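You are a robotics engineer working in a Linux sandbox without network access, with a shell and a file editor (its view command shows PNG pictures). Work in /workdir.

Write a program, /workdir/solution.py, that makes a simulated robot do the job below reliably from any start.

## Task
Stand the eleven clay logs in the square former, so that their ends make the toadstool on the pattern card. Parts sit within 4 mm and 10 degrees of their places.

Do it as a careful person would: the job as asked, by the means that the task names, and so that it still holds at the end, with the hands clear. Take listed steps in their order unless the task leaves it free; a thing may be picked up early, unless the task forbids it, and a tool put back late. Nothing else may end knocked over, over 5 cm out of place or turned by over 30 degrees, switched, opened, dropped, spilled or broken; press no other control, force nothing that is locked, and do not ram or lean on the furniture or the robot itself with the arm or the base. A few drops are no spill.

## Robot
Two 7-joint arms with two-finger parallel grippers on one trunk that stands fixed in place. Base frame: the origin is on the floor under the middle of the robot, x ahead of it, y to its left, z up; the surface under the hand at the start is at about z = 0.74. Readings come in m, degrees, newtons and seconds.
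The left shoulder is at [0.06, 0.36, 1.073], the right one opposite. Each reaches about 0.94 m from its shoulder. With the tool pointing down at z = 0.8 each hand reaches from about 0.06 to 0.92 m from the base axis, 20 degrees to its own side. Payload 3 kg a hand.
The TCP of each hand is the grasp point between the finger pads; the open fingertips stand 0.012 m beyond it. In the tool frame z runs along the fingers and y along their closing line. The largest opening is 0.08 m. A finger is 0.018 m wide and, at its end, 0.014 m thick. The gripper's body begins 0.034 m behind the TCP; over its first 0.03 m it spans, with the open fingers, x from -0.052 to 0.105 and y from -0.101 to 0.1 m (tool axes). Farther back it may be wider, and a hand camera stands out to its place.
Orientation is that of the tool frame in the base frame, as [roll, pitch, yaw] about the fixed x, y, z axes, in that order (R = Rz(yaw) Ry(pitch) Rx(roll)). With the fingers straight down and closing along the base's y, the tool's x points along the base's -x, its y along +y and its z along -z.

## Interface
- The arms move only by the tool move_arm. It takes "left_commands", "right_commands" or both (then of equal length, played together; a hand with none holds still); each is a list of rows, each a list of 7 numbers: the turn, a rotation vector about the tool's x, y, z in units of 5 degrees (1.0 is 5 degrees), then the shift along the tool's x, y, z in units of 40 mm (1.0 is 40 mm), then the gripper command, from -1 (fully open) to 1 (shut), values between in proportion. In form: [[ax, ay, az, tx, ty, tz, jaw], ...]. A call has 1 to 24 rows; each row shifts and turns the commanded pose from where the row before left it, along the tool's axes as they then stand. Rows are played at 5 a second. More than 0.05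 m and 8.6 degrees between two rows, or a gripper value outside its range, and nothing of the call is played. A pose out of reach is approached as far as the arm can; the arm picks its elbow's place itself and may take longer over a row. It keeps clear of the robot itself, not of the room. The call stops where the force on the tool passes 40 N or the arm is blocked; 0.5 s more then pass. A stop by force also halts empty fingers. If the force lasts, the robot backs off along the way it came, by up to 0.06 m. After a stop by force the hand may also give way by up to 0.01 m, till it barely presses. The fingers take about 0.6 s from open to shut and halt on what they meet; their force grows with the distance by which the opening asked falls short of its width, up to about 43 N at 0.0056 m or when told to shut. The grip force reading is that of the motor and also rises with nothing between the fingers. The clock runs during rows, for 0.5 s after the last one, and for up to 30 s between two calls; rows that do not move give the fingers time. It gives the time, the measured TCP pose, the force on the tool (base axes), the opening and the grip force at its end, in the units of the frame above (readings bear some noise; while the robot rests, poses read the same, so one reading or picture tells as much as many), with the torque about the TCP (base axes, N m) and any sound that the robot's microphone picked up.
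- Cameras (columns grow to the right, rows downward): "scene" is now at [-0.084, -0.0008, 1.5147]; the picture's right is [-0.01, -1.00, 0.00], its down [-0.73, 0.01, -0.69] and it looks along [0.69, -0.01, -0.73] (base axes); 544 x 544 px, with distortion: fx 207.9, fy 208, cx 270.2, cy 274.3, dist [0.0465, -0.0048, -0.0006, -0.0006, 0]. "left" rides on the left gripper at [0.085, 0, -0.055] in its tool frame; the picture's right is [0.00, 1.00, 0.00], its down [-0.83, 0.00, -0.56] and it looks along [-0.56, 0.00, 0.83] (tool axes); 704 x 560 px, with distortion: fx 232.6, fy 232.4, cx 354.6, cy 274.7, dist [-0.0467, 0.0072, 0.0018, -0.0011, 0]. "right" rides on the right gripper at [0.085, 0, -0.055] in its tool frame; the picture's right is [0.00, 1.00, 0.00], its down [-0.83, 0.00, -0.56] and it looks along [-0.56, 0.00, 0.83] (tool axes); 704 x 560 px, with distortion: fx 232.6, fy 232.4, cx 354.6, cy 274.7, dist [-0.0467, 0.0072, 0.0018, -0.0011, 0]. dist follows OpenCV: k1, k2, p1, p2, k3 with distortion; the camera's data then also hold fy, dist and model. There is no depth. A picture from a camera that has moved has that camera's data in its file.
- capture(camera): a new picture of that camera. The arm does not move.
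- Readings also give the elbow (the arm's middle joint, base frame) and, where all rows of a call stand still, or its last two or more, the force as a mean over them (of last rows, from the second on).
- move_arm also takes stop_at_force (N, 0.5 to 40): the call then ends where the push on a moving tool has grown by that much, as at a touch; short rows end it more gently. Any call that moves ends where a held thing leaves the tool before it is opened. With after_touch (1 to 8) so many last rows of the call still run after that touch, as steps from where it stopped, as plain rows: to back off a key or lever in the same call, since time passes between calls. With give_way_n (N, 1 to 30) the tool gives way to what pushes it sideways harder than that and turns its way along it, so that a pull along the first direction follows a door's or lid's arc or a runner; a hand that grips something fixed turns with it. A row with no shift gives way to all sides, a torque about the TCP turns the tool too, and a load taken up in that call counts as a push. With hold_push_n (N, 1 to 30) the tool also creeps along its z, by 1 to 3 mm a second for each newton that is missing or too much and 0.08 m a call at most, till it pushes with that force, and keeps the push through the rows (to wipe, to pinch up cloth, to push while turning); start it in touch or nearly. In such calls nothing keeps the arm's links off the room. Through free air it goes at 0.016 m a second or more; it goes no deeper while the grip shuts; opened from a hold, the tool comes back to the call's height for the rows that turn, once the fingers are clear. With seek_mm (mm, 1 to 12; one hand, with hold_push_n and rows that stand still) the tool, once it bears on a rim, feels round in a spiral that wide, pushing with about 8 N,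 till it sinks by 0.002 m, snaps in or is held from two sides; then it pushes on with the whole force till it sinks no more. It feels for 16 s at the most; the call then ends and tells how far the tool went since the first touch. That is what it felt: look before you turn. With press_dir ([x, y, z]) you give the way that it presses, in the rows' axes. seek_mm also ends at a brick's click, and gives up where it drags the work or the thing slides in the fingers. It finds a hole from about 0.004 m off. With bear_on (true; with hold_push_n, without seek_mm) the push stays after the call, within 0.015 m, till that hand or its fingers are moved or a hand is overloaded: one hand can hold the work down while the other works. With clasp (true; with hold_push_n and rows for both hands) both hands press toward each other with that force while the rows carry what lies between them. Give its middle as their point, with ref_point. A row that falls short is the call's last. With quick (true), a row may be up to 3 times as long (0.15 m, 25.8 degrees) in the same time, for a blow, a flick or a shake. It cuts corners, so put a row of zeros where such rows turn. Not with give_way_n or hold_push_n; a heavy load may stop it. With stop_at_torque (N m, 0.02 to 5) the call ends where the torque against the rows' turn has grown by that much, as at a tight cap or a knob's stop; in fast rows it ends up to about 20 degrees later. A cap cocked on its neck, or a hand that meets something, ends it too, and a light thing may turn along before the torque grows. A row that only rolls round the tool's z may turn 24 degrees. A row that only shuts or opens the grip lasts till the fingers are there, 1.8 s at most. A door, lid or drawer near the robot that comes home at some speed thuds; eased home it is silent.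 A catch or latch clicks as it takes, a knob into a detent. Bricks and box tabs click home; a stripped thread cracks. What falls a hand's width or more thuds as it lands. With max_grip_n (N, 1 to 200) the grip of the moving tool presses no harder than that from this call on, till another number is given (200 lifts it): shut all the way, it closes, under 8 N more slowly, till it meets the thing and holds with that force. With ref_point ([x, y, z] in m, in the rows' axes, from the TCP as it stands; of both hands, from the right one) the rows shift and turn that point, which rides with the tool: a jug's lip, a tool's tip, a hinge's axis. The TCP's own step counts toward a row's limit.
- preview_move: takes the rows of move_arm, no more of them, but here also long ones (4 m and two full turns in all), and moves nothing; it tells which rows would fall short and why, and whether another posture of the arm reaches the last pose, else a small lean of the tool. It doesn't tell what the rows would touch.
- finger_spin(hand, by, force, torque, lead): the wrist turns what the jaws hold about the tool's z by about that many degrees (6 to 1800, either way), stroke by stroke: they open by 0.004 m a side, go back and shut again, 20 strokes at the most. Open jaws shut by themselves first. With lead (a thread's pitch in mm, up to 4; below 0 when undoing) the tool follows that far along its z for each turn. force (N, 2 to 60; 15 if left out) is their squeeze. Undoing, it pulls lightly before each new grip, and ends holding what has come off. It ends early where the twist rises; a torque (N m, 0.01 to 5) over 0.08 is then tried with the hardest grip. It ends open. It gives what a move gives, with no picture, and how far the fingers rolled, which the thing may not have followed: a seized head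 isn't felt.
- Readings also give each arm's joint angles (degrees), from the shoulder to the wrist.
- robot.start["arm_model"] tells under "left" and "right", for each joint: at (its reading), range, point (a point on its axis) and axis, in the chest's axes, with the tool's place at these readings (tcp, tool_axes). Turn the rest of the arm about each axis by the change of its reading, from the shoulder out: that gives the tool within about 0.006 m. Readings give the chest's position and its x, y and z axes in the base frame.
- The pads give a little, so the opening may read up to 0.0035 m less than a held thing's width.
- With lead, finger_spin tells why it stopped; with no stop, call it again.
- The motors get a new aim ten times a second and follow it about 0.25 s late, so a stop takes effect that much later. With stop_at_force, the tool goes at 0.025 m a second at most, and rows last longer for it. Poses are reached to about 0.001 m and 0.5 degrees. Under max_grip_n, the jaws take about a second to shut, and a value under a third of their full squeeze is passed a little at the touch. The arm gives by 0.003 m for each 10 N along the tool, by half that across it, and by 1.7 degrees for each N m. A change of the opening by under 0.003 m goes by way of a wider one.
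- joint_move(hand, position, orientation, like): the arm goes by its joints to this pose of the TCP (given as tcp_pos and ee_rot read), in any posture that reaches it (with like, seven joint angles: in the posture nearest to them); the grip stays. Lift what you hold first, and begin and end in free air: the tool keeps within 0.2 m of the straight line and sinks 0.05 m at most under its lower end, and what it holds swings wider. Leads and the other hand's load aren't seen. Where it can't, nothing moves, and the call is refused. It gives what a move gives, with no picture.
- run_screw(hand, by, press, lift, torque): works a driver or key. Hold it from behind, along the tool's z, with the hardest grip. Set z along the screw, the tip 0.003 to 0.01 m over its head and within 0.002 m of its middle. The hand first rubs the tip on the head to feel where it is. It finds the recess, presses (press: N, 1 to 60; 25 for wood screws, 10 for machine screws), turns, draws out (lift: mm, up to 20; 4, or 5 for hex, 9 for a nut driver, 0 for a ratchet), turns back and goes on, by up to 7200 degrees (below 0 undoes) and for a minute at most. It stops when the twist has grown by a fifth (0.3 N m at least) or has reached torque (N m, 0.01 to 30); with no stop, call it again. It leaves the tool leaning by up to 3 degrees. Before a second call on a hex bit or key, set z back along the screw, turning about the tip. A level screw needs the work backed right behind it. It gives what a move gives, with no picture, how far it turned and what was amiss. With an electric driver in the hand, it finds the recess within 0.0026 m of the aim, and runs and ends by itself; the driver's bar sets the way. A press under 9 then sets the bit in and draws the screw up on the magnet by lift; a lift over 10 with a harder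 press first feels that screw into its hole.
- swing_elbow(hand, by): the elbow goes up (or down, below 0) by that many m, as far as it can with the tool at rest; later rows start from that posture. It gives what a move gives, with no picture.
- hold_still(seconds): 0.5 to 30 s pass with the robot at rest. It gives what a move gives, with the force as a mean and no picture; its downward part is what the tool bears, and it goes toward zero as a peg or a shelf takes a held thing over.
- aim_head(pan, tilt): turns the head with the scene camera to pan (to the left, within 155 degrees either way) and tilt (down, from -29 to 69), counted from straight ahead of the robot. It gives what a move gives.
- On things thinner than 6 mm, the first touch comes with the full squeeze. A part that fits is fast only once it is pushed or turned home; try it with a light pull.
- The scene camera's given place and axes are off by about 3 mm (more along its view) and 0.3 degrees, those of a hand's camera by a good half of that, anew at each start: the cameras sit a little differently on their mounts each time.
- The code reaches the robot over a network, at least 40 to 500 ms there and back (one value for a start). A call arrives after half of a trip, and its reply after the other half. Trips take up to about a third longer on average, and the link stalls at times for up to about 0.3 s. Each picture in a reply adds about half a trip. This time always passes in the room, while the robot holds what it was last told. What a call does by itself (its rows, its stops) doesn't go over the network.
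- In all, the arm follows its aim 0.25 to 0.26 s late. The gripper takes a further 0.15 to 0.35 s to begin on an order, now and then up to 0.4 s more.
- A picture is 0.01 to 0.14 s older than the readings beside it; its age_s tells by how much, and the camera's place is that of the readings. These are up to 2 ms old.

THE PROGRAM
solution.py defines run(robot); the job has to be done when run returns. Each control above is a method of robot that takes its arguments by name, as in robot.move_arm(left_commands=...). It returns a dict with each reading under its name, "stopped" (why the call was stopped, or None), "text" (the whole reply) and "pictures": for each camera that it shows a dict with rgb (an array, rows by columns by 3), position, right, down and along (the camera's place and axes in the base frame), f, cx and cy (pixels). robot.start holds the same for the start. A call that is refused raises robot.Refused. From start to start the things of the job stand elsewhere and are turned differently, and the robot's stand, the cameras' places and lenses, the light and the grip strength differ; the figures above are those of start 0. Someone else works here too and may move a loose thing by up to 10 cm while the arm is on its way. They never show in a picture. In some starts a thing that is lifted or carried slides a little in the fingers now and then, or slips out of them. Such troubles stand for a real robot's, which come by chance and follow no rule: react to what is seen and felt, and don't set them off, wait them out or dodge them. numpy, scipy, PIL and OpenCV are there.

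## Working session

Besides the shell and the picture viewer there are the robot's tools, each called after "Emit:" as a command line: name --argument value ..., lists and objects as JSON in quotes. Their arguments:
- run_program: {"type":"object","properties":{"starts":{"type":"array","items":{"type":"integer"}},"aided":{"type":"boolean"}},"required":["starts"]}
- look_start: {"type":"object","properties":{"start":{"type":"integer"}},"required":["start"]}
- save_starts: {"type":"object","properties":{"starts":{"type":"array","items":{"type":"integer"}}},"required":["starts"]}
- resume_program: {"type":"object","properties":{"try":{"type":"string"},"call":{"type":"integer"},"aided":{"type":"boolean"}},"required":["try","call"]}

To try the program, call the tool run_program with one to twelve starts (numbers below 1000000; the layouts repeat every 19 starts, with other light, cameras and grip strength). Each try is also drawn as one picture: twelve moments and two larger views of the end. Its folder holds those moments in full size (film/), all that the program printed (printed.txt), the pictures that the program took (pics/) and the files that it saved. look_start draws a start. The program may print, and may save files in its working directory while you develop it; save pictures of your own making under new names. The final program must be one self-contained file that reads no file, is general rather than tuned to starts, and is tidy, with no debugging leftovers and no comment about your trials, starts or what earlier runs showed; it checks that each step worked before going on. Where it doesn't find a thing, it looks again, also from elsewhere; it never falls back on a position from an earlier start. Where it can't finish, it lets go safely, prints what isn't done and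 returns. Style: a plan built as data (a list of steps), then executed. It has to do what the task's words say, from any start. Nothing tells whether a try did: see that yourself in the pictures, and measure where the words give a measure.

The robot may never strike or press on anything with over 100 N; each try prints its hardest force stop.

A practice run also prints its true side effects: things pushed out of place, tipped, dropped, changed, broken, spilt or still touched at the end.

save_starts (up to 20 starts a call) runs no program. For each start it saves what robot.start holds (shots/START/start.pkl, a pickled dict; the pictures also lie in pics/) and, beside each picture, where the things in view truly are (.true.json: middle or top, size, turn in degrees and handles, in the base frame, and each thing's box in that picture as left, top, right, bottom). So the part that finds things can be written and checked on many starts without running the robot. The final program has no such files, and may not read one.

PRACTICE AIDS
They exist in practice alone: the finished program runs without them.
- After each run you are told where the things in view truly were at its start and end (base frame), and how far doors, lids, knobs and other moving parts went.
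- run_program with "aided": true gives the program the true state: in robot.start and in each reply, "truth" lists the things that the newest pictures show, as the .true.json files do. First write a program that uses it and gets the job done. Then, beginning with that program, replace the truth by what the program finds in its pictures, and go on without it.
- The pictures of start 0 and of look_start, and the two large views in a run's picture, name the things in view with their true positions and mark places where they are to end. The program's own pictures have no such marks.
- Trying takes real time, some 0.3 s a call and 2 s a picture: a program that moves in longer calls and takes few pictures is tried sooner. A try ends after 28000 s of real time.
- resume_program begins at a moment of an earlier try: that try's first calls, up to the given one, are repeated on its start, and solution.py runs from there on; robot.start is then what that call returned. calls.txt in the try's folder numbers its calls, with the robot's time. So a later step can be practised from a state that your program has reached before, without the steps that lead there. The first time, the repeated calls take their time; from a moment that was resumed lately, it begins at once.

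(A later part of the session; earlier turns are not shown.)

```bash
cd /workdir; ls; ls src dev runs 2>/dev/null | head -150; wc -l src/*.py
```

```text
dev
pics
runs
shots
solution.py
src
start0
v
dev:
base.py
build.sh
c2.pkl
c3.pkl
calib2.py
calib3.py
calib4.py
calib_shapes.py
cam.py
card.py
colours.py
data.py
drop.sh
e1.py
e10.py
e11.py
e12.py
e13.py
e14.py
e15.py
e16.py
e17.py
e18.py
e19.py
e2.py
e20.py
e21.py
e22.py
e23.py
e24.py
e25.py
e26.py
e27.py
e28.py
e28b.py
e29.py
e3.py
e30.py
e31.py
e32.py
e4.py
e40.py
e41.py
e42.py
e43.py
e44.py
e45.py
e46.py
e47.py
e48.py
e49.py
e5.py
e50.py
e51.py
e52.py
e6.py
e60.py
e61.py
e62.py
e63.py
e64.py
e65.py
e66.py
e67.py
e68.py
e69.py
e7.py
e8.py
e9.py
ed.py
final.py
final_a.py
grips.py
lib.py
mont.py
moved.py
old
ov.py
replay.py
room0.pkl
room1.pkl
room10.pkl
room11.pkl
room12.pkl
room13.pkl
room14.pkl
room15.pkl
room16.pkl
room17.pkl
room18.pkl
room2.pkl
room3.pkl
room4.pkl
room5.pkl
room6.pkl
room7.pkl
room8.pkl
room9.pkl
show.py
t_calib.py
t_drop.py
t_grip.py
t_log.py
t_shape.py
t_survey.py
t_touch.py
t_track.py

runs:
002_start0
004_start0
005_start0
006_start3
007_start0
007_start20
007_start21
007_start22
007_start23
007_start24
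007_start25
007_start26
007_start27
007_start28
008_start29
008_start30
008_start31
008_start32
008_start33
008_start34
008_start35
008_start36
008_start37
009_start15
010_start12
011_start12
012_start38
012_start39
012_start40
012_start41
012_start42
012_start43
013_start44
013_start45
013_start46
013_start47
013_start48
013_start49
013_start50
013_start51
   79 src/10_head.py
  287 src/20_geom.py
  187 src/30_view.py
   66 src/35_fit.py
  213 src/40_find.py
  119 src/50_arm.py
  258 src/60_plan.py
  294 src/70_job.py
  382 src/80_work.py
 1885 total
```

```bash
cd /workdir; cat src/10_head.py src/20_geom.py src/50_arm.py
```

```text
"""Stand eleven clay logs in the square former so that their ends show the toadstool.

Lengths are in metres and angles in radians unless a name says otherwise. A pose is a 4 x 4 matrix.
"""
import itertools
import math
from collections import Counter
from contextlib import suppress
from dataclasses import dataclass, replace
from functools import cache, cached_property, partial
from typing import Callable

import cv2
import numpy as np
from scipy import ndimage
from scipy.linalg import block_diag
from scipy.spatial import ConvexHull
from scipy.spatial.transform import Rotation

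MM = 0.001
DEG = math.pi / 180
HANDS = ("left", "right")
UP = np.array([0.0, 0.0, 1.0])
TABLE = 0.74
MAX_OPENING, FINGERTIP, PAD_END, PAD_HALF = 80 * MM, 12 * MM, 9 * MM, 8.7 * MM

LOG_HEIGHT = 40 * MM
LOG_INSET = 0.5 * MM
LOG_TIP = 0.6 * MM
INNER, OUTER, FLANGE = 36 * MM, 42.2 * MM, 54.7 * MM
LEDGE, FLOOR, RIM, BEVEL = 9 * MM, 10 * MM, 32 * MM, 1.6 * MM
CARD_WIDTH, CARD_LENGTH, CARD_LEAN = 0.42, 0.305, 30 * DEG
PRINT_SCALE, PRINT_MIDDLE = 3.11, (0.071, 0.134)
BLOCK_HALF, BLOCK_HEIGHT, PIN_HEIGHT = (0.075, 0.03), 0.028, 0.15

# The cells of the card: colour, and corners in mm (anticlockwise, the cap towards +y).
CELLS = {
    "yellow": ("yellow", [(-36, 36), (-36, 7), (-30, 20), (-19, 31), (-7, 36)]),
    "curved blue": ("blue", [(36, 36), (7, 36), (19, 31), (30, 20), (36, 7)]),
    "large red": ("red", [(-15, 7), (6, 7), (19, 31), (7, 36), (-7, 36), (-19, 31)]),
    "small red": ("red", [(-36, 7), (-15, 7), (-19, 31), (-30, 20)]),
    "medium red": ("red", [(6, 7), (36, 7), (30, 20), (19, 31)]),
    "brown": ("brown", [(-36, 7), (-9, -5), (6, -5), (36, 7)]),
    "small blue": ("blue", [(-36, -23), (-15, -23), (-9, -5), (-36, 7)]),
    "cream": ("cream", [(-15, -23), (7, -23), (6, -5), (-9, -5)]),
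    "large blue": ("blue", [(7, -23), (36, -23), (36, 7), (6, -5)]),
    "dark green": ("dark green", [(-36, -36), (3, -36), (12, -23), (-36, -23)]),
    "light green": ("light green", [(3, -36), (36, -36), (36, -23), (12, -23)]),
}

# The white spots on the cap: middle and radius in mm.
SPOTS = {
    "large red": [(8, 28, 3), (-7, 26, 4.4), (0, 14, 3.2)],
    "small red": [(-23.2, 15.6, 3.6)],
    "medium red": [(19, 20, 3.6), (28, 12, 2.4)],
}

# Where the pads sit flat on a log, the best way first: closing direction in degrees, and the point between them in mm.
GRIPS = {
    "yellow": [(135, -30.2, 30.4)],
    "curved blue": [(45, 30.2, 30.4)],
    "large red": [(0, 0, 28), (90, -1.7, 21.5), (152, -4.3, 23)],
    "small red": [(90, -21.5, 18.7), (155, -22.5, 13.7)],
    "medium red": [(90, 19.1, 18.8), (152, 24.4, 13.7), (45, 16.3, 15.5)],
    "brown": [(90, -1.5, 1)],
    "small blue": [(0, -22.6, -6), (66, -29.8, -10.6)],
    "cream": [(161.6, -2.9, -19.7), (90, -1.8, -14)],
    "large blue": [(0, 21, -10), (112, 30.3, -10.2)],
    "dark green": [(90, -14.7, -29.5)],
    "light green": [(90, 22, -29.5)],
}

# Colours as log(red / green) and log(blue / green), with the white of the palm as zero, and how far they may stray.
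TINTS = {
    "yellow": (0.19, -1.06, 0.25), "blue": (-0.35, 0.17, 0.10), "red": (0.90, -0.11, 0.35),
    "brown": (0.32, -0.40, 0.11), "cream": (0.065, -0.185, 0.055), "dark green": (-0.53, -0.50, 0.17),
    "light green": (-0.30, -0.79, 0.18), "wood": (0.26, -0.39, 0.09), "grey": (0.0, -0.01, 0.055),
}
SHEEN = 0.78  # where clay mirrors a lamp, this share of its colour is left


# ---------------------------------------------------------------- geometry

def cheapest(options, extra=lambda option: 0, limit=math.inf):
    """Of (cost, option) pairs the cheapest under the limit, with an extra cost that is only reckoned where it matters."""
    best = (math.inf, None)
    for cost, option in sorted(options, key=lambda pair: pair[0]):
        if cost >= min(best[0], limit):
            break
        best = min(best, (cost + extra(option), option), key=lambda pair: pair[0])
    return best


def pose_of(rotation=np.eye(3), position=(0, 0, 0)):
    pose = np.eye(4)
    pose[:3, :3], pose[:3, 3] = rotation, position
    return pose


def turn(vector):
    return cv2.Rodrigues(np.array(vector, float))[0]


def flat_pose(x, y, z, yaw):
    return pose_of(turn(UP * yaw), (x, y, z))


def shifted(pose, step):
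    return pose_of(pose[:3, :3], pose[:3, 3] + step)


def raised(pose, by):
    return shifted(pose, UP * by)


def nudged(pose, step):
    """The pose after a shift and a turn about its own origin, both in the outer axes."""
    return pose_of(turn(step[3:]) @ pose[:3, :3], pose[:3, 3] + step[:3])


def inverse(pose):
    return pose_of(pose[:3, :3].T, -pose[:3, :3].T @ pose[:3, 3])


def apply(pose, points):
    return points @ pose[:3, :3].T + pose[:3, 3]


def yaw_of(pose):
    return math.atan2(pose[1, 0], pose[0, 0])


def lean_of(pose):
    return math.acos(np.clip(pose[2, 2], -1, 1))


def wrap(angle, period=2 * math.pi):
    return (angle + period / 2) % period - period / 2


def unit(vectors):
    return vectors / np.maximum(np.linalg.norm(vectors, axis=-1, keepdims=True), 1e-12)


def difference(a, b):
    """The shift and the rotation vector that take pose a to pose b, in the outer axes."""
    return b[:3, 3] - a[:3, 3], cv2.Rodrigues(b[:3, :3] @ a[:3, :3].T)[0].ravel()


def apart(a, b, shift, rotation):
    """Whether two poses differ by more than this shift or this turn."""
    return bool((np.linalg.norm(difference(a, b), axis=1) > (shift, rotation)).any())


def angles(stop, step, start=0):
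    """A range of angles that is given in degrees."""
    return np.radians(np.arange(start, stop, step))


def level(angle):
    return np.array([math.cos(angle), math.sin(angle), 0.0])


def outward_normals(polygon):
    sides = unit(np.roll(polygon, -1, 0) - polygon)
    return np.c_[sides[:, 1], -sides[:, 0]]


def facings(polygon):
    """The directions in which the longer sides of a polygon's hull face."""
    hull = polygon[ConvexHull(polygon).vertices]
    x, y = outward_normals(hull)[np.linalg.norm(np.roll(hull, -1, 0) - hull, axis=1) > 4 * MM].T
    return np.arctan2(y, x) % (2 * math.pi)


def log_outline(cell):
    """A log is a little smaller than its cell, and its sharpest corners are blunt."""
    after = outward_normals(cell)
    before = np.roll(after, 1, 0)
    corners = cell - LOG_INSET * (after + before) / (1 + (after * before).sum(1))[:, None]
    outline = []
    for i, corner in enumerate(corners):
        back, on = unit(corners[i - 1] - corner), unit(corners[(i + 1) % len(corners)] - corner)
        gape = np.linalg.norm(back - on)
        outline += [corner + back * LOG_TIP / gape, corner + on * LOG_TIP / gape] if gape < 0.5 else [corner]
    return np.array(outline)


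def convex_pieces(polygon):
    if cv2.isContourConvex(np.float32(polygon / MM)):
        return [polygon]
    return [polygon[[0, i, i + 1]] for i in range(1, len(polygon) - 1)]


def band(polygon, nearest, farthest, spacing):
    """Grid points at a distance inside the polygon's edge (below 0: outside it)."""
    low, high = polygon.min(0) + min(nearest, 0), polygon.max(0) - min(nearest, 0)
    grid = itertools.product(*(np.arange(a, b, spacing) for a, b in zip(low, high)))
    contour = np.float32(polygon / MM)
    return np.array([point for point in grid
                     if nearest <= cv2.pointPolygonTest(contour, np.divide(point, MM), True) * MM <= farthest])


def stacked(points, *heights):
    return np.array([(x, y, z) for z in heights for x, y in points])


def prism(polygon, low, high):
    return stacked(polygon, low, high)


def box(xs, ys, zs):
    return np.array(list(itertools.product(xs, ys, zs)), float)


def square(half):
    return half * np.array([(-1, -1), (1, -1), (1, 1), (-1, 1)], float)


class Solid:
    """Convex pieces, with points along the edges that a camera can make out."""

    def __init__(self, pieces, edges=(), spacing=1.2 * MM, crease_weight=0.2, bright_above=math.inf):
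        self.pieces, self.crease_weight = pieces, crease_weight
        self.corners = np.vstack(pieces)
        self.middle = (self.corners.min(0) + self.corners.max(0)) / 2
        self.radius = np.linalg.norm(self.corners - self.middle, axis=1).max()
        self.planes = [np.unique(ConvexHull(piece).equations.round(7), axis=0) for piece in pieces]
        rows = [np.r_[a + (b - a) * share, unit(b - a), one, other]
                for a, b, one, other in edges
                for count in [int(np.linalg.norm(b - a) / spacing)]
                for share in (np.arange(1, count) / max(count, 1))]
        rows = np.array(rows).reshape(-1, 12)
        self.points, self.tangents, self.face, self.other_face = (rows[:, i:i + 3] for i in (0, 3, 6, 9))
        self.skin = self.points[::2]
        self.bright = self.points[:, 2] > bright_above

    def gaps(self, pose, points):
        """About how far each point lies outside this solid."""
        points = apply(inverse(pose), points)
        return np.min([(points @ planes[:, :3].T + planes[:, 3]).max(1) for planes in self.planes], axis=0)

    def hides(self, pose, eye, points, margin):
        """Which of the points lie behind this solid, grown by the margin, as seen from the eye."""
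        back = inverse(pose)
        eye, points = apply(back, eye), apply(back, points)
        hidden = np.zeros(len(points), bool)
        for planes in self.planes:
            start = planes[:, :3] @ eye + planes[:, 3] - margin
            rate = (points - eye) @ planes[:, :3].T
            share = -start / np.where(np.abs(rate) < 1e-12, 1e-12, rate)
            enters = np.where(rate <= -1e-12, share, 0).max(1)
            hidden |= enters < np.where(rate > -1e-12, share, 1).min(1).clip(max=1)
        return hidden


def ring_edges(polygon, z, cap, sides=None):
    normals = np.c_[outward_normals(polygon), np.zeros(len(polygon))] if sides is None else sides
    ring = prism(polygon, z, z)[:len(polygon)]
    return [(ring[i], ring[(i + 1) % len(ring)], cap, normals[i]) for i in range(len(ring))]


def prism_edges(polygon, low, high):
    normals = np.c_[outward_normals(polygon), np.zeros(len(polygon))]
    upright = [(np.r_[corner, low], np.r_[corner, high], normals[i - 1], normals[i]) for i, corner in enumerate(polygon)]
    return ring_edges(polygon, high, UP) + ring_edges(polygon, low, -UP) + upright


def spot_edges(middle, radius):
    ends = [[middle + level(angle) * radius + level(angle + math.pi / 2) * side * 1.3 * MM for side in (-1, 1)]
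            for angle in angles(360, 24)]
    return [(a, b, UP, np.zeros(3)) for a, b in ends]


class LogShape(Solid):
    """A log's frame has the axes of the card, and its origin at the centre of the foot."""

    def __init__(self, name):
        self.name, self.colour = name, CELLS[name][0]
        outline = log_outline(np.array(CELLS[name][1]) * MM)
        moments = cv2.moments(np.float32(outline / MM))
        self.home = np.array([moments["m10"], moments["m01"]]) / moments["m00"] * MM
        self.outline = outline - self.home
        self.core = stacked(band(self.outline, 1.2 * MM, 4 * MM, 3 * MM), 4 * MM, 20 * MM, 36 * MM)
        self.top = stacked(band(self.outline, 1.2 * MM, 4 * MM, 1.5 * MM), LOG_HEIGHT)
        edges = prism_edges(self.outline, 0, LOG_HEIGHT)
        for x, y, radius in np.reshape(SPOTS.get(name, []), (-1, 3)) * MM:
            edges += spot_edges(np.r_[(x, y) - self.home, LOG_HEIGHT], radius)
        super().__init__([prism(piece, 0, LOG_HEIGHT) for piece in convex_pieces(self.outline)], edges)
        self.skin = np.vstack([self.skin, stacked(band(self.outline, 2 * MM, 1, 6 * MM), 0, LOG_HEIGHT)])

    def lowest(self, pose):
        return apply(pose, self.corners)[:, 2].min()

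    @cached_property
    def flip(self):
        """The half turn that swaps the log's ends and leaves it looking almost the same, if there is one."""
        flips = (pose_of(turn(level(angle) * math.pi), UP * LOG_HEIGHT) for angle in angles(180, 1))
        return cheapest([(self.gaps(flip, self.corners).max(), flip) for flip in flips], limit=1.2 * MM)[1]

    def other_way_up(self, pose):
        return raised(pose @ self.flip, self.lowest(pose) - self.lowest(pose @ self.flip))

    def set_down(self, rotation):
        """The pose in which the log, so turned, touches the floor with its middle over the origin."""
        x, y, _ = rotation @ UP * LOG_HEIGHT / 2
        return pose_of(rotation, (-x, -y, -(self.corners @ rotation[2]).min()))

    @cached_property
    def rests(self):
        """Ways to put the log down, upright first: each as its pose, the one it comes to rest in, and how far it falls."""
        rolls = np.unique(np.r_[angles(360, 6), facings(self.outline)].round(4))
        poses = [self.set_down(turn((0, math.pi / 2, 0)) @ turn(-UP * roll)) for roll in rolls]
        heights = np.array([pose[2, 3] for pose in poses])
        lower = np.arange(len(rolls)) + np.argmin([np.roll(heights, by) for by in (1, 0, -1)], axis=0) - 1
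        ends = np.arange(len(rolls))
        for _ in rolls:
            ends = lower[ends] % len(rolls)
        return ([(np.eye(4), 0, 0.0), (self.set_down(turn((math.pi, 0, 0))), 1, 0.0)]
                + list(zip(poses, ends + 2, heights - heights[ends])))


def former_shape():
    """The former's frame has its origin under its middle."""
    wall = box((-OUTER, OUTER), (INNER, OUTER), (LEDGE, RIM - BEVEL))
    wall = np.vstack([wall, box((-OUTER, OUTER), (INNER + BEVEL, OUTER), (RIM,))])
    walls = [wall @ turn(UP * k * math.pi / 2).T for k in range(4)]
    inward = -np.c_[outward_normals(square(1)), np.zeros(4)]
    edges = (prism_edges(square(FLANGE), 0, LEDGE)[:8] + ring_edges(square(OUTER), RIM, UP)
             + prism_edges(square(OUTER), LEDGE, RIM)[8:] + ring_edges(square(INNER + BEVEL), RIM, UP, inward))
    return Solid(walls + [prism(square(FLANGE), 0, LEDGE)], edges, 2 * MM, 1.0, RIM - 0.1 * MM)


def on_card(across, up):
    """Points on the card's face. The card's frame is at the middle of its foot, with x pointing away behind it."""
    return np.stack([up * math.sin(CARD_LEAN), across, up * math.cos(CARD_LEAN)], -1)


def on_print(points):
    return on_card(PRINT_MIDDLE[0] - PRINT_SCALE * points[:, 0], PRINT_MIDDLE[1] + PRINT_SCALE * points[:, 1])


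def card_shape():
    face = on_card(np.array([-1, 1, 1, -1]) * CARD_WIDTH / 2, np.array([0, 0, 1, 1]) * CARD_LENGTH)
    front = turn((0, CARD_LEAN, 0)) @ (-1, 0, 0)
    rings = [face] + [on_print(np.array(corners) * MM) for _, corners in CELLS.values()]
    edges = [(a, b, front, front) for ring in rings for a, b in zip(ring, np.roll(ring, -1, 0))]
    return Solid([np.vstack([face, face - front * 3 * MM])], edges, 8 * MM, 1.0)


def hand_shape(opening):
    """The fingers and the palm in the tool frame, as far as the hand's own camera sees them."""
    pieces = [box((-30 * MM, 24 * MM), (-150 * MM, 150 * MM), (-90 * MM, -34 * MM))]
    for side in (-1, 1):
        def across(*offsets):
            return [side * (opening / 2 + offset * MM) for offset in offsets]
        pieces.append(box((-8.7 * MM, 8.7 * MM), across(0, 14), (-6 * MM, 11.5 * MM)))
        pieces.append(np.vstack([box((-9 * MM, 9 * MM), across(9, 16), (-4 * MM,)),
                                 box((-11 * MM, 11 * MM), across(15, 30), (-24 * MM, -34 * MM))]))
    return Solid(pieces)


SHAPES = {name: LogShape(name) for name in CELLS}
FORMER, CARD = former_shape(), card_shape()
BLOCK = Solid([prism(square(1) * BLOCK_HALF, 0, BLOCK_HEIGHT)],
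              prism_edges(square(1) * BLOCK_HALF, 0, BLOCK_HEIGHT), 4 * MM)


# ---------------------------------------------------------------- the arms

WRIST_BACK, WRIST_ASIDE, WRIST_RADIUS, FOREARM_KINK = 0.207, 0.088, 0.065, 12 * DEG
ELBOW_UP = [0, 10, 0, 120, 0, 50, 0]


def tool_pose(position, heading=0.0, pitch=0.0):
    """Fingers down. At heading 0 the camera is on the robot's side and looks ahead; pitch swings the fingers ahead."""
    return pose_of(turn(UP * heading) @ np.diag([-1.0, 1.0, -1.0]) @ turn((0, -pitch, 0)), position)


class Arm:
    def __init__(self, robot, hand):
        self.robot, self.hand, self.side = robot, hand, 1 if hand == "left" else -1
        model = robot.start["arm_model"][hand]
        self.shoulder, elbow, wrist = np.array(model["point"])[[0, 3, 4]] + robot.start["chest position"]
        self.upper, self.fore = np.linalg.norm(elbow - self.shoulder), np.linalg.norm(wrist - elbow)
        self.bend_range, self.roll_range = np.radians(model["range"][5:])
        self.read(robot.start)
        self.aim, self.asked_opening = self.pose, MAX_OPENING
        self.mount = Mount(inverse(self.pose) @ camera_pose(robot.start["pictures"][hand]))

    def read(self, reply):
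        def value(name):
            return reply[f"{self.hand}_{name}"]
        self.pose = pose_of(Rotation.from_euler("xyz", value("ee_rot"), degrees=True).as_matrix(), value("tcp_pos"))
        self.opening, self.stopped = value("grip_width"), reply["stopped"]
        self.twist = np.abs(value("joint angles")[:5:2]).max() * DEG

    def wrist(self, pose):
        """Where the wrist's joint is when the tool has this pose."""
        towards = (self.shoulder - pose[:3, 3]) @ pose[:3, :3] * (1, 1, 0)
        return apply(pose, unit(towards) * WRIST_ASIDE - UP * WRIST_BACK)

    def strain(self, pose):
        """How awkward the pose is for this arm: 0 if easy, infinite if out of reach."""
        x, y, z = (pose[:3, 3] - self.shoulder) @ pose[:3, :3] - (0, 0, WRIST_BACK)
        aside = math.hypot(x, y) - WRIST_ASIDE
        span, longest = math.hypot(aside, z), self.upper + self.fore
        roll = abs(wrap(-self.side * math.atan2(y, -x) - self.roll_range.mean())) - np.ptp(self.roll_range) / 2
        across = -self.side * pose[1, 3]
        if not 0.25 < span < longest - 5 * MM or roll > 8 * DEG or across > 0.25:
            return math.inf
        fold = math.acos((self.fore ** 2 + span ** 2 - self.upper ** 2) / (2 * self.fore * span))
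        if math.atan2(aside, z) - fold - FOREARM_KINK < self.bend_range[0] + 6 * DEG:
            return math.inf
        return max(span - longest + 0.035, 0) / 0.015 + max(roll + 20 * DEG, 0) / (12 * DEG) + max(across, 0) / 0.15

    def heading(self, pose):
        """The hand's heading, counted so that turning from one to another never passes the wrist's stop."""
        x, y, _ = pose[:3, 3] - WRIST_BACK * pose[:3, 2] - self.shoulder
        middle = math.atan2(y, x) + self.side * self.roll_range.mean()
        return middle + wrap(math.atan2(-pose[0, 1], pose[1, 1]) - middle)

    def course(self, start, poses, step, sweep=8 * DEG):
        """Poses one row apart, along straight lines from the start through the given ones."""
        course = [start]
        for end in poses:
            start = course[-1]
            swing = self.heading(end) - self.heading(start)
            swing = wrap(swing) if abs(wrap(swing)) < 15 * DEG else swing
            shift, tip = difference(start, pose_of(turn(-UP * swing) @ end[:3, :3], end[:3, 3]))
            count = math.ceil(max(np.linalg.norm(shift) / step, (abs(swing) + np.linalg.norm(tip)) / sweep) - 1e-6)
            course += [pose_of(turn(UP * swing * share) @ turn(tip * share) @ start[:3, :3], start[:3, 3] + shift * share)
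                       for share in np.arange(1, count + 1) / max(count, 1)]
        return course

    def rows(self, course):
        jaw = np.clip(1 - 2 * self.asked_opening / MAX_OPENING, -1, 1)
        steps = (difference(np.eye(4), inverse(a) @ b) for a, b in zip(course, course[1:]))
        return [[float(value) for value in (*(rotation / (5 * DEG)), *(shift / (40 * MM)), jaw)] for shift, rotation in steps]

    def play(self, course, **options):
        rows = self.rows(course)
        for first in range(0, len(rows), 24):
            self.read(self.robot.move_arm(**{f"{self.hand}_commands": rows[first:first + 24]}, **options))
            if self.stopped:
                break

    def can_follow(self, poses):
        rows = self.rows(self.course(self.aim, poses, math.inf, 50 * DEG))[:24]
        try:
            return "fall short" not in self.robot.preview_move(**{f"{self.hand}_commands": rows})["text"]
        except self.robot.Refused:
            return True

    def move(self, *poses, step=40 * MM, rest=1, **options):
        """Go through the poses, then rest for so many rows. Tells whether the last pose was reached."""
        goal = poses[-1]
        self.play(self.course(self.aim, poses, step) + [goal] * rest, **options)
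        if not self.stopped and apart(self.pose, goal, 6 * MM, 3 * DEG):
            self.play([goal] * 6)
        reached = not self.stopped and not apart(self.pose, goal, 6 * MM, 3 * DEG)
        # A part of what is left over is the joints' lag, which the next move takes up; the rest is drift.
        drift = 1 if not reached else 0.5 if "stop_at_force" in options else 0.25
        self.aim = nudged(goal, drift * np.concatenate(difference(goal, self.pose)))
        return reached

    def settle(self, pose, within, **options):
        """Take up the little by which the joints fall short of the pose."""
        return all(self.move(pose, **options) for _ in range(2) if apart(self.pose, pose, within, 0.8 * DEG))

    def untwist(self):
        """Bring the elbow back on top with the tool where it is, so that the rolling joints are far from their stops."""
        orientation = Rotation.from_matrix(self.aim[:3, :3]).as_euler("xyz", degrees=True)
        with suppress(self.robot.Refused):
            self.read(self.robot.joint_move(hand=self.hand, position=self.aim[:3, 3].tolist(),
                                            orientation=orientation.tolist(), like=ELBOW_UP))
            self.aim = self.pose

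    def set_opening(self, opening, **options):
        self.asked_opening = min(opening, MAX_OPENING)
        self.play([self.aim] * 2, **options)

    def look(self):
        picture = self.robot.capture(camera=self.hand)["pictures"][self.hand]
        return View(picture, self.pose, self.mount, self.opening)
```

```bash
cd /workdir; cat src/60_plan.py
```

```text
# ---------------------------------------------------------------- choosing grips and ways

GRIP_DEPTH = 7 * MM
LOG_TOPS = FLOOR + LOG_HEIGHT
CARRY = TABLE + LOG_TOPS + LOG_HEIGHT + FINGERTIP + 6 * MM
PITCHES = np.radians([0, -7, 7, -14, 14, -22, 22, -30, 30, -38, -45])
RELAY_COST = 9


def hand_boxes(opening):
    """The hand as boxes in the tool frame: their middles and their half sizes."""
    half = opening / MM / 2
    fingers = np.array([[(-9, half, -4), (9, half + 15, 12)], [(-10, half + 3, -14), (10, half + 23, -4)],
                        [(-11, half + 6, -34), (11, half + 31, -14)]])
    body = [[(-35, -102, -110), (35, 102, -34)], [(-53, -30, -110), (60, 30, -34)], [(60, -30, -110), (100, 30, -52)],
            [(60, -30, -110), (107, 30, -60)], [(-70, -70, -300), (70, 70, -110)]]
    boxes = np.concatenate([fingers, fingers * (1, -1, 1), body]) * MM
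    return boxes.mean(1), np.ptp(boxes, axis=1) / 2


def hand_depth(downs, opening):
    """How far the hand reaches beyond its grasp point in each of these directions of the tool frame."""
    middles, halves = hand_boxes(opening)
    return (downs @ middles.T + np.abs(downs) @ halves.T).max(-1)


def furniture(card, block):
    """Points on the tall things: the card with its stand, the pin block with its pins, and the card behind that."""
    across, up = np.meshgrid(np.linspace(-0.5, 0.5, 36) * CARD_WIDTH, np.linspace(0, CARD_LENGTH, 26))
    face = on_card(across.ravel(), up.ravel())
    sides = face[np.abs(face[:, 1]) > CARD_WIDTH / 2 - 1 * MM]
    stand = np.vstack([face] + [sides + (back, 0, 0) for back in np.arange(0.015, 0.19, 0.015)])
    clouds = [apply(card.pose, stand)]
    if block:
        pins = stacked(band(square(1) * (0.056, 0.008), -1 * MM, 1, 8 * MM), *np.linspace(0, PIN_HEIGHT, 11))
        aside = np.sign(block.pose[1, 3] - card.pose[1, 3]) * (CARD_WIDTH / 2 - 0.07)
        clouds += [apply(block.pose, np.vstack([BLOCK.skin, pins])), face + (card.pose[0, 3], block.pose[1, 3] + aside, TABLE)]
    return np.vstack(clouds)


class Room:
    """What a hand has to keep clear of, as points, each with a berth of its own."""

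    def __init__(self, fixed, things):
        self.points = np.vstack([fixed] + [apply(thing.pose, thing.shape.skin) for thing in things])
        self.berths = np.where(np.arange(len(self.points)) < len(fixed), 5 * MM, 0)

    def clearance(self, arm, pose, opening):
        middles, halves = hand_boxes(opening)
        points = apply(inverse(pose), self.points)
        near = (np.abs(points[:, :2]) < 0.125).all(1) & (points[:, 2] < 0.03)
        gaps = (np.abs(points[near, None] - middles) - halves).max(2).min(1) - self.berths[near]
        wrist = arm.wrist(pose)
        at_wrist = min(np.linalg.norm(self.points - wrist, axis=1).min(), wrist[2] - TABLE) - WRIST_RADIUS
        return min(gaps.min(initial=1), at_wrist, pose[2, 3] - hand_depth(-pose[2, :3], opening) - TABLE + 3 * MM)


@dataclass(eq=False)
class Hold:
    """A way for an arm to hold a log: the tool's pose in the log's frame, and the width between the pads."""
    tool: np.ndarray
    width: float
    cost: float
    firm: bool = False
    arm: Arm = None


@dataclass(eq=False)
class Shift:
    """A move on the table: the hold, the way the log is put down, the way it comes to rest, and the holds for then."""
    hold: Hold
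    put: np.ndarray
    rest: np.ndarray
    then: list


def for_arms(holds, arms):
    return [replace(hold, arm=arm) for hold in holds for arm in arms]


def pinch(outline, angle, low, high):
    """What pads that close along this angle take of an outline, between two distances to the left of its origin.

    Gives the middle along the closing line, the width, and the angle of friction that the grip needs.
    """
    ring = np.linspace(outline, np.roll(outline, -1, 0), 150).reshape(-1, 2)
    along, left = (ring @ turn(UP * angle)[:2, :2]).T
    inside, wider = (np.abs(left - (low + high) / 2) < (high - low) / 2 + extra for extra in (0, 1.5 * MM))
    if not inside.any():
        return 0.0, 0.0, math.inf
    ends = np.array([along[inside].min(), along[inside].max()])
    slope = np.abs(ends - (along[wider].min(), along[wider].max())).max() / (1.5 * MM)
    one, other = (left[inside & (np.abs(along - end) < 0.15 * MM)] for end in ends)
    return ends.mean(), np.ptp(ends), math.atan(slope) + math.atan2(np.abs(one[:, None] - other).min(), np.ptp(ends))


def upright_holds(shape):
    """Holds from above on a standing log: the flat grips, and less sure ones that only friction keeps."""
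    def at(angle, left):
        return pinch(shape.outline, angle, left - PAD_HALF, left + PAD_HALF)

    grips = [(angle * DEG, (np.array(point) * MM - shape.home) @ level((angle + 90) * DEG)[:2], rank * 1.5, True)
             for rank, (angle, *point) in enumerate(GRIPS[shape.name])]
    for angle in angles(180, 12):
        cost, left = min((at(angle, left)[2] / (5 * DEG) + abs(left) / (6 * MM), left) for left in np.arange(-15, 16, 3) * MM)
        if cost < 4.5:
            grips.append((angle, left, 4 + cost, False))
    holds = []
    for angle, left, cost, firm in grips:
        middle, width, _ = at(angle, left)
        tip = turn(UP * angle) @ (middle, left, LOG_HEIGHT - GRIP_DEPTH)
        for heading, pitch in itertools.product((angle - 90 * DEG, angle + 90 * DEG), PITCHES):
            centring = firm * level(heading) * math.sin(pitch) * 10 * MM  # a leaning pad touches with its lower corner
            holds.append(Hold(tool_pose(tip + centring, heading, pitch) @ pose_of(position=-UP * FINGERTIP), width,
                              cost + abs(pitch) / (8 * DEG), firm))
    return holds


def both_ways(pad, closing, fingers, width, cost):
    """The two holds that have the middle of their pads here, with the camera on either side."""
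    return [Hold(pose_of(np.c_[np.cross(axis, fingers), axis, fingers], pad - fingers * (FINGERTIP - PAD_END)), width, cost)
            for axis in (closing, -closing)]


def holds_across(shape):
    """Holds from the side, near an end of the log and with the hand leaning towards that end."""
    holds = []
    for angle in np.r_[angles(360, 15), facings(shape.outline) + math.pi / 2]:
        closing, inward = level(angle), level(angle + math.pi / 2)
        depths = shape.outline @ inward[:2]
        for depth in np.arange(depths.max() - 2 * MM, depths.min() + 6 * MM, -2.5 * MM):
            middle, width, friction = pinch(shape.outline, angle, depth - 23 * MM, depth - 3 * MM)
            for lean, end in itertools.product(np.radians([0, 16, 32, 38, 45, 52, 58]), (1, -1)) if friction < 28 * DEG else ():
                pad = (closing * middle + inward * (depth - PAD_END * (math.cos(lean) + math.sin(lean)))
                       + UP * (LOG_HEIGHT / 2 + end * (LOG_HEIGHT / 2 - GRIP_DEPTH)))
                holds += both_ways(pad, closing, inward * math.cos(lean) - UP * end * math.sin(lean), width,
                                   (friction / (8 * DEG)) ** 2 + (depths.max() - depth) / (8 * MM))
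    return holds


def holds_by_ends(shape):
    holds, face = [], band(shape.outline, 0.5 * MM, 1, 1.5 * MM)
    for angle, back, left in itertools.product(angles(360, 10), np.array([0, 3, 6, 9, 12]) * MM, np.array([-6, 0, 6]) * MM):
        covered = (np.abs(face @ turn(UP * angle)[:2, :2] - (-back, left)) < PAD_HALF).all(1).sum()
        if covered > 12:
            holds += both_ways(turn(UP * angle) @ (-back, left, LOG_HEIGHT / 2), UP, level(angle), LOG_HEIGHT, 40 / covered)
    return holds


class Turning:
    """How to stand up a log that has fallen over, by putting it down turned and taking it anew."""

    def __init__(self, shape, arms):
        self.shape, self.arms, self.holds = shape, arms, holds_across(shape) + holds_by_ends(shape)
        poses, ends, falls = map(np.array, zip(*shape.rests))
        self.efforts = self.effort(poses)
        to_go = np.where(np.arange(len(poses)) == 0, 0, math.inf)
        for _ in range(5):
            ahead = self.efforts + falls / (4 * MM) + np.max([np.roll(to_go[ends], by) for by in (-1, 0, 1)], axis=0)
            ahead[:, 0] = self.efforts[:, 0]
            self.best_put, self.onward = ahead.argmin(1), ahead.min(1) + [hold.cost for hold in self.holds]
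            to_go[1:] = RELAY_COST + (self.efforts[:, 1:] + self.onward[:, None]).min(0)

    def effort(self, poses):
        """For each hold and each pose of the log over a floor at height 0: how hard it is to have the hand there."""
        rows = []
        for hold in self.holds:
            tools = poses[:, 2] @ hold.tool
            clear = tools[:, 3] - hand_depth(-tools[:, :3], hold.width + 14 * MM) > 1.5 * MM
            lean = np.arccos(-tools[:, 2].clip(-1, 1))
            rows.append(np.where(clear & (lean < 62 * DEG), 2 * (lean / (45 * DEG)) ** 2 + 8 * np.abs(tools[:, 1]), math.inf))
        return np.array(rows)

    def shifts(self, pose):
        """The moves that can be made with the log at this pose, each with its cost up to the standing log."""
        costs, followers = self.effort(raised(pose, -TABLE)[None])[:, 0] + self.onward, cache(self.followers)
        for index in np.flatnonzero(costs < math.inf):
            put, end, _ = self.shape.rests[self.best_put[index]]
            for hold in for_arms([self.holds[index]], self.arms):
                yield costs[index], Shift(hold, put, self.shape.rests[end][0], followers(end))

    def followers(self, rest):
        costs = self.efforts[:, rest] + self.onward
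        best = np.argsort(costs)[:6] if rest else []
        return for_arms([replace(self.holds[index], cost=costs[index] - costs.min()) for index in best], self.arms)


def rough_shifts(log, former, arms):
    """Moves with a hold from above at any heading, in which the log turns as it likes: they only get it out of a corner."""
    put = log.shape.set_down(log.pose[:3, :3])
    for heading, pitch, depth in itertools.product(angles(360, 15), PITCHES[::2], (GRIP_DEPTH, 2 * GRIP_DEPTH)):
        tip = inverse(log.pose) @ tool_pose(top_of(log) - UP * depth, heading, pitch)
        across = apply(inverse(tip), log.shape.corners)[:, 1]
        tool, width = tip @ pose_of(position=(0, (across.min() + across.max()) / 2, -FINGERTIP)), np.ptp(across)
        walls = apply(inverse(log.pose @ tool) @ former.pose, FORMER.skin)
        if not (np.abs(walls) < (PAD_HALF, width / 2 + 7 * MM, FINGERTIP)).all(1).any():
            for hold in for_arms([Hold(tool, width, 0)], arms):
                yield 80 + abs(pitch) / (8 * DEG) - depth / (2 * MM), Shift(hold, put, put, [])


def touches(log, arms):
    """Ways to put the lowest edge of shut fingertips on the top of a lying log, each with its cost."""
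    for heading, pitch in itertools.product(angles(360, 15), PITCHES):
        tool = tool_pose(top_of(log), heading, pitch) @ pose_of(position=(-np.sign(pitch) * PAD_HALF, 0, -FINGERTIP))
        for hold in for_arms([Hold(inverse(log.pose) @ tool, 0, 0)], arms):
            yield abs(pitch) / (8 * DEG), hold


def cost_at(hold, log_pose, room):
    """What it costs to use the hold on a log at this pose, and the opening that the fingers have room for there."""
    tool = log_pose @ hold.tool
    strain = max(hold.arm.strain(raised(tool, by)) for by in (0, 70 * MM))
    if strain < math.inf:
        for cost, gap, margin in ((0, 7 * MM, 4 * MM), (0.7, 4 * MM, 2.5 * MM), (2.5, 2.5 * MM, 1.2 * MM)):
            opening = min(hold.width + 2 * gap, MAX_OPENING)
            if room.clearance(hold.arm, tool, opening) > margin:
                return strain + cost, opening
    return math.inf, 0.0


def free_way(arm, start, goal, room, load=None):
    """Poses that lead to the goal: up, across and down, by a detour towards the robot where that is needed."""
    def over(pose, height, pull):
        inward = unit(np.array([0.4, 0.12 * arm.side, pose[2, 3]]) - pose[:3, 3])
        return shifted(raised(pose, max(height - pose[2, 3], 0)), inward * pull)

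    def clearance(pose):
        return min(room.clearance(arm, pose, arm.asked_opening),
                   load.shape.gaps(pose @ load.pose, room.points).min() - 5 * MM if load else math.inf)

    def risk(way):
        return sum((arm.strain(pose) == math.inf) + 100 * max(3 * MM - clearance(pose), 0) / MM
                   for pose in arm.course(way[0], way[1:-1], 25 * MM)[1:-1])

    detours = ((CARRY, 0), (CARRY, 0.04), (CARRY, 0.09), (CARRY + 0.04, 0.09), (CARRY + 0.09, 0.16))
    return cheapest(((0.1 * rank, [over(start, CARRY, 0), over(start, *detour), over(goal, *detour), over(goal, CARRY, 0), goal])
                     for rank, detour in enumerate(detours)), risk)[1]


def viewpoints(arm, point, room):
    """Up to four poses from which the hand's camera sees the point closely: a steep one, and others from well apart."""
    sight = apply(arm.mount.pose, UP * 0.16)
    poses = [tool_pose(point, heading, pitch) @ pose_of(position=-sight)
             for pitch in np.radians([-30, -15, 0]) for heading in angles(360, 20)]
    poses = [pose for pose in poses if arm.strain(pose) < 1.5 and room.clearance(arm, pose, MAX_OPENING) > 10 * MM]
    eyes, chosen = np.array([apply(pose, arm.mount.pose[:3, 3]) for pose in poses]), [0][:len(poses)]
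    while len(chosen) < min(len(poses), 4):
        chosen.append(np.linalg.norm(eyes[:, None] - eyes[chosen], axis=2).min(1).argmax())
    return sorted((poses[index] for index in chosen), key=arm.heading)


def overheads(arm, point, room):
    """Up to three poses, turned well apart, that have the hand's camera at this point."""
    poses = [tool_pose(point, heading) @ pose_of(position=-arm.mount.pose[:3, 3]) for heading in angles(360, 20)]
    poses = [pose for pose in poses if arm.strain(pose) < 1.5 and room.clearance(arm, pose, MAX_OPENING) > 5 * MM]
    return sorted(poses, key=arm.heading)[::max(len(poses) // 3, 1)][:3]
```

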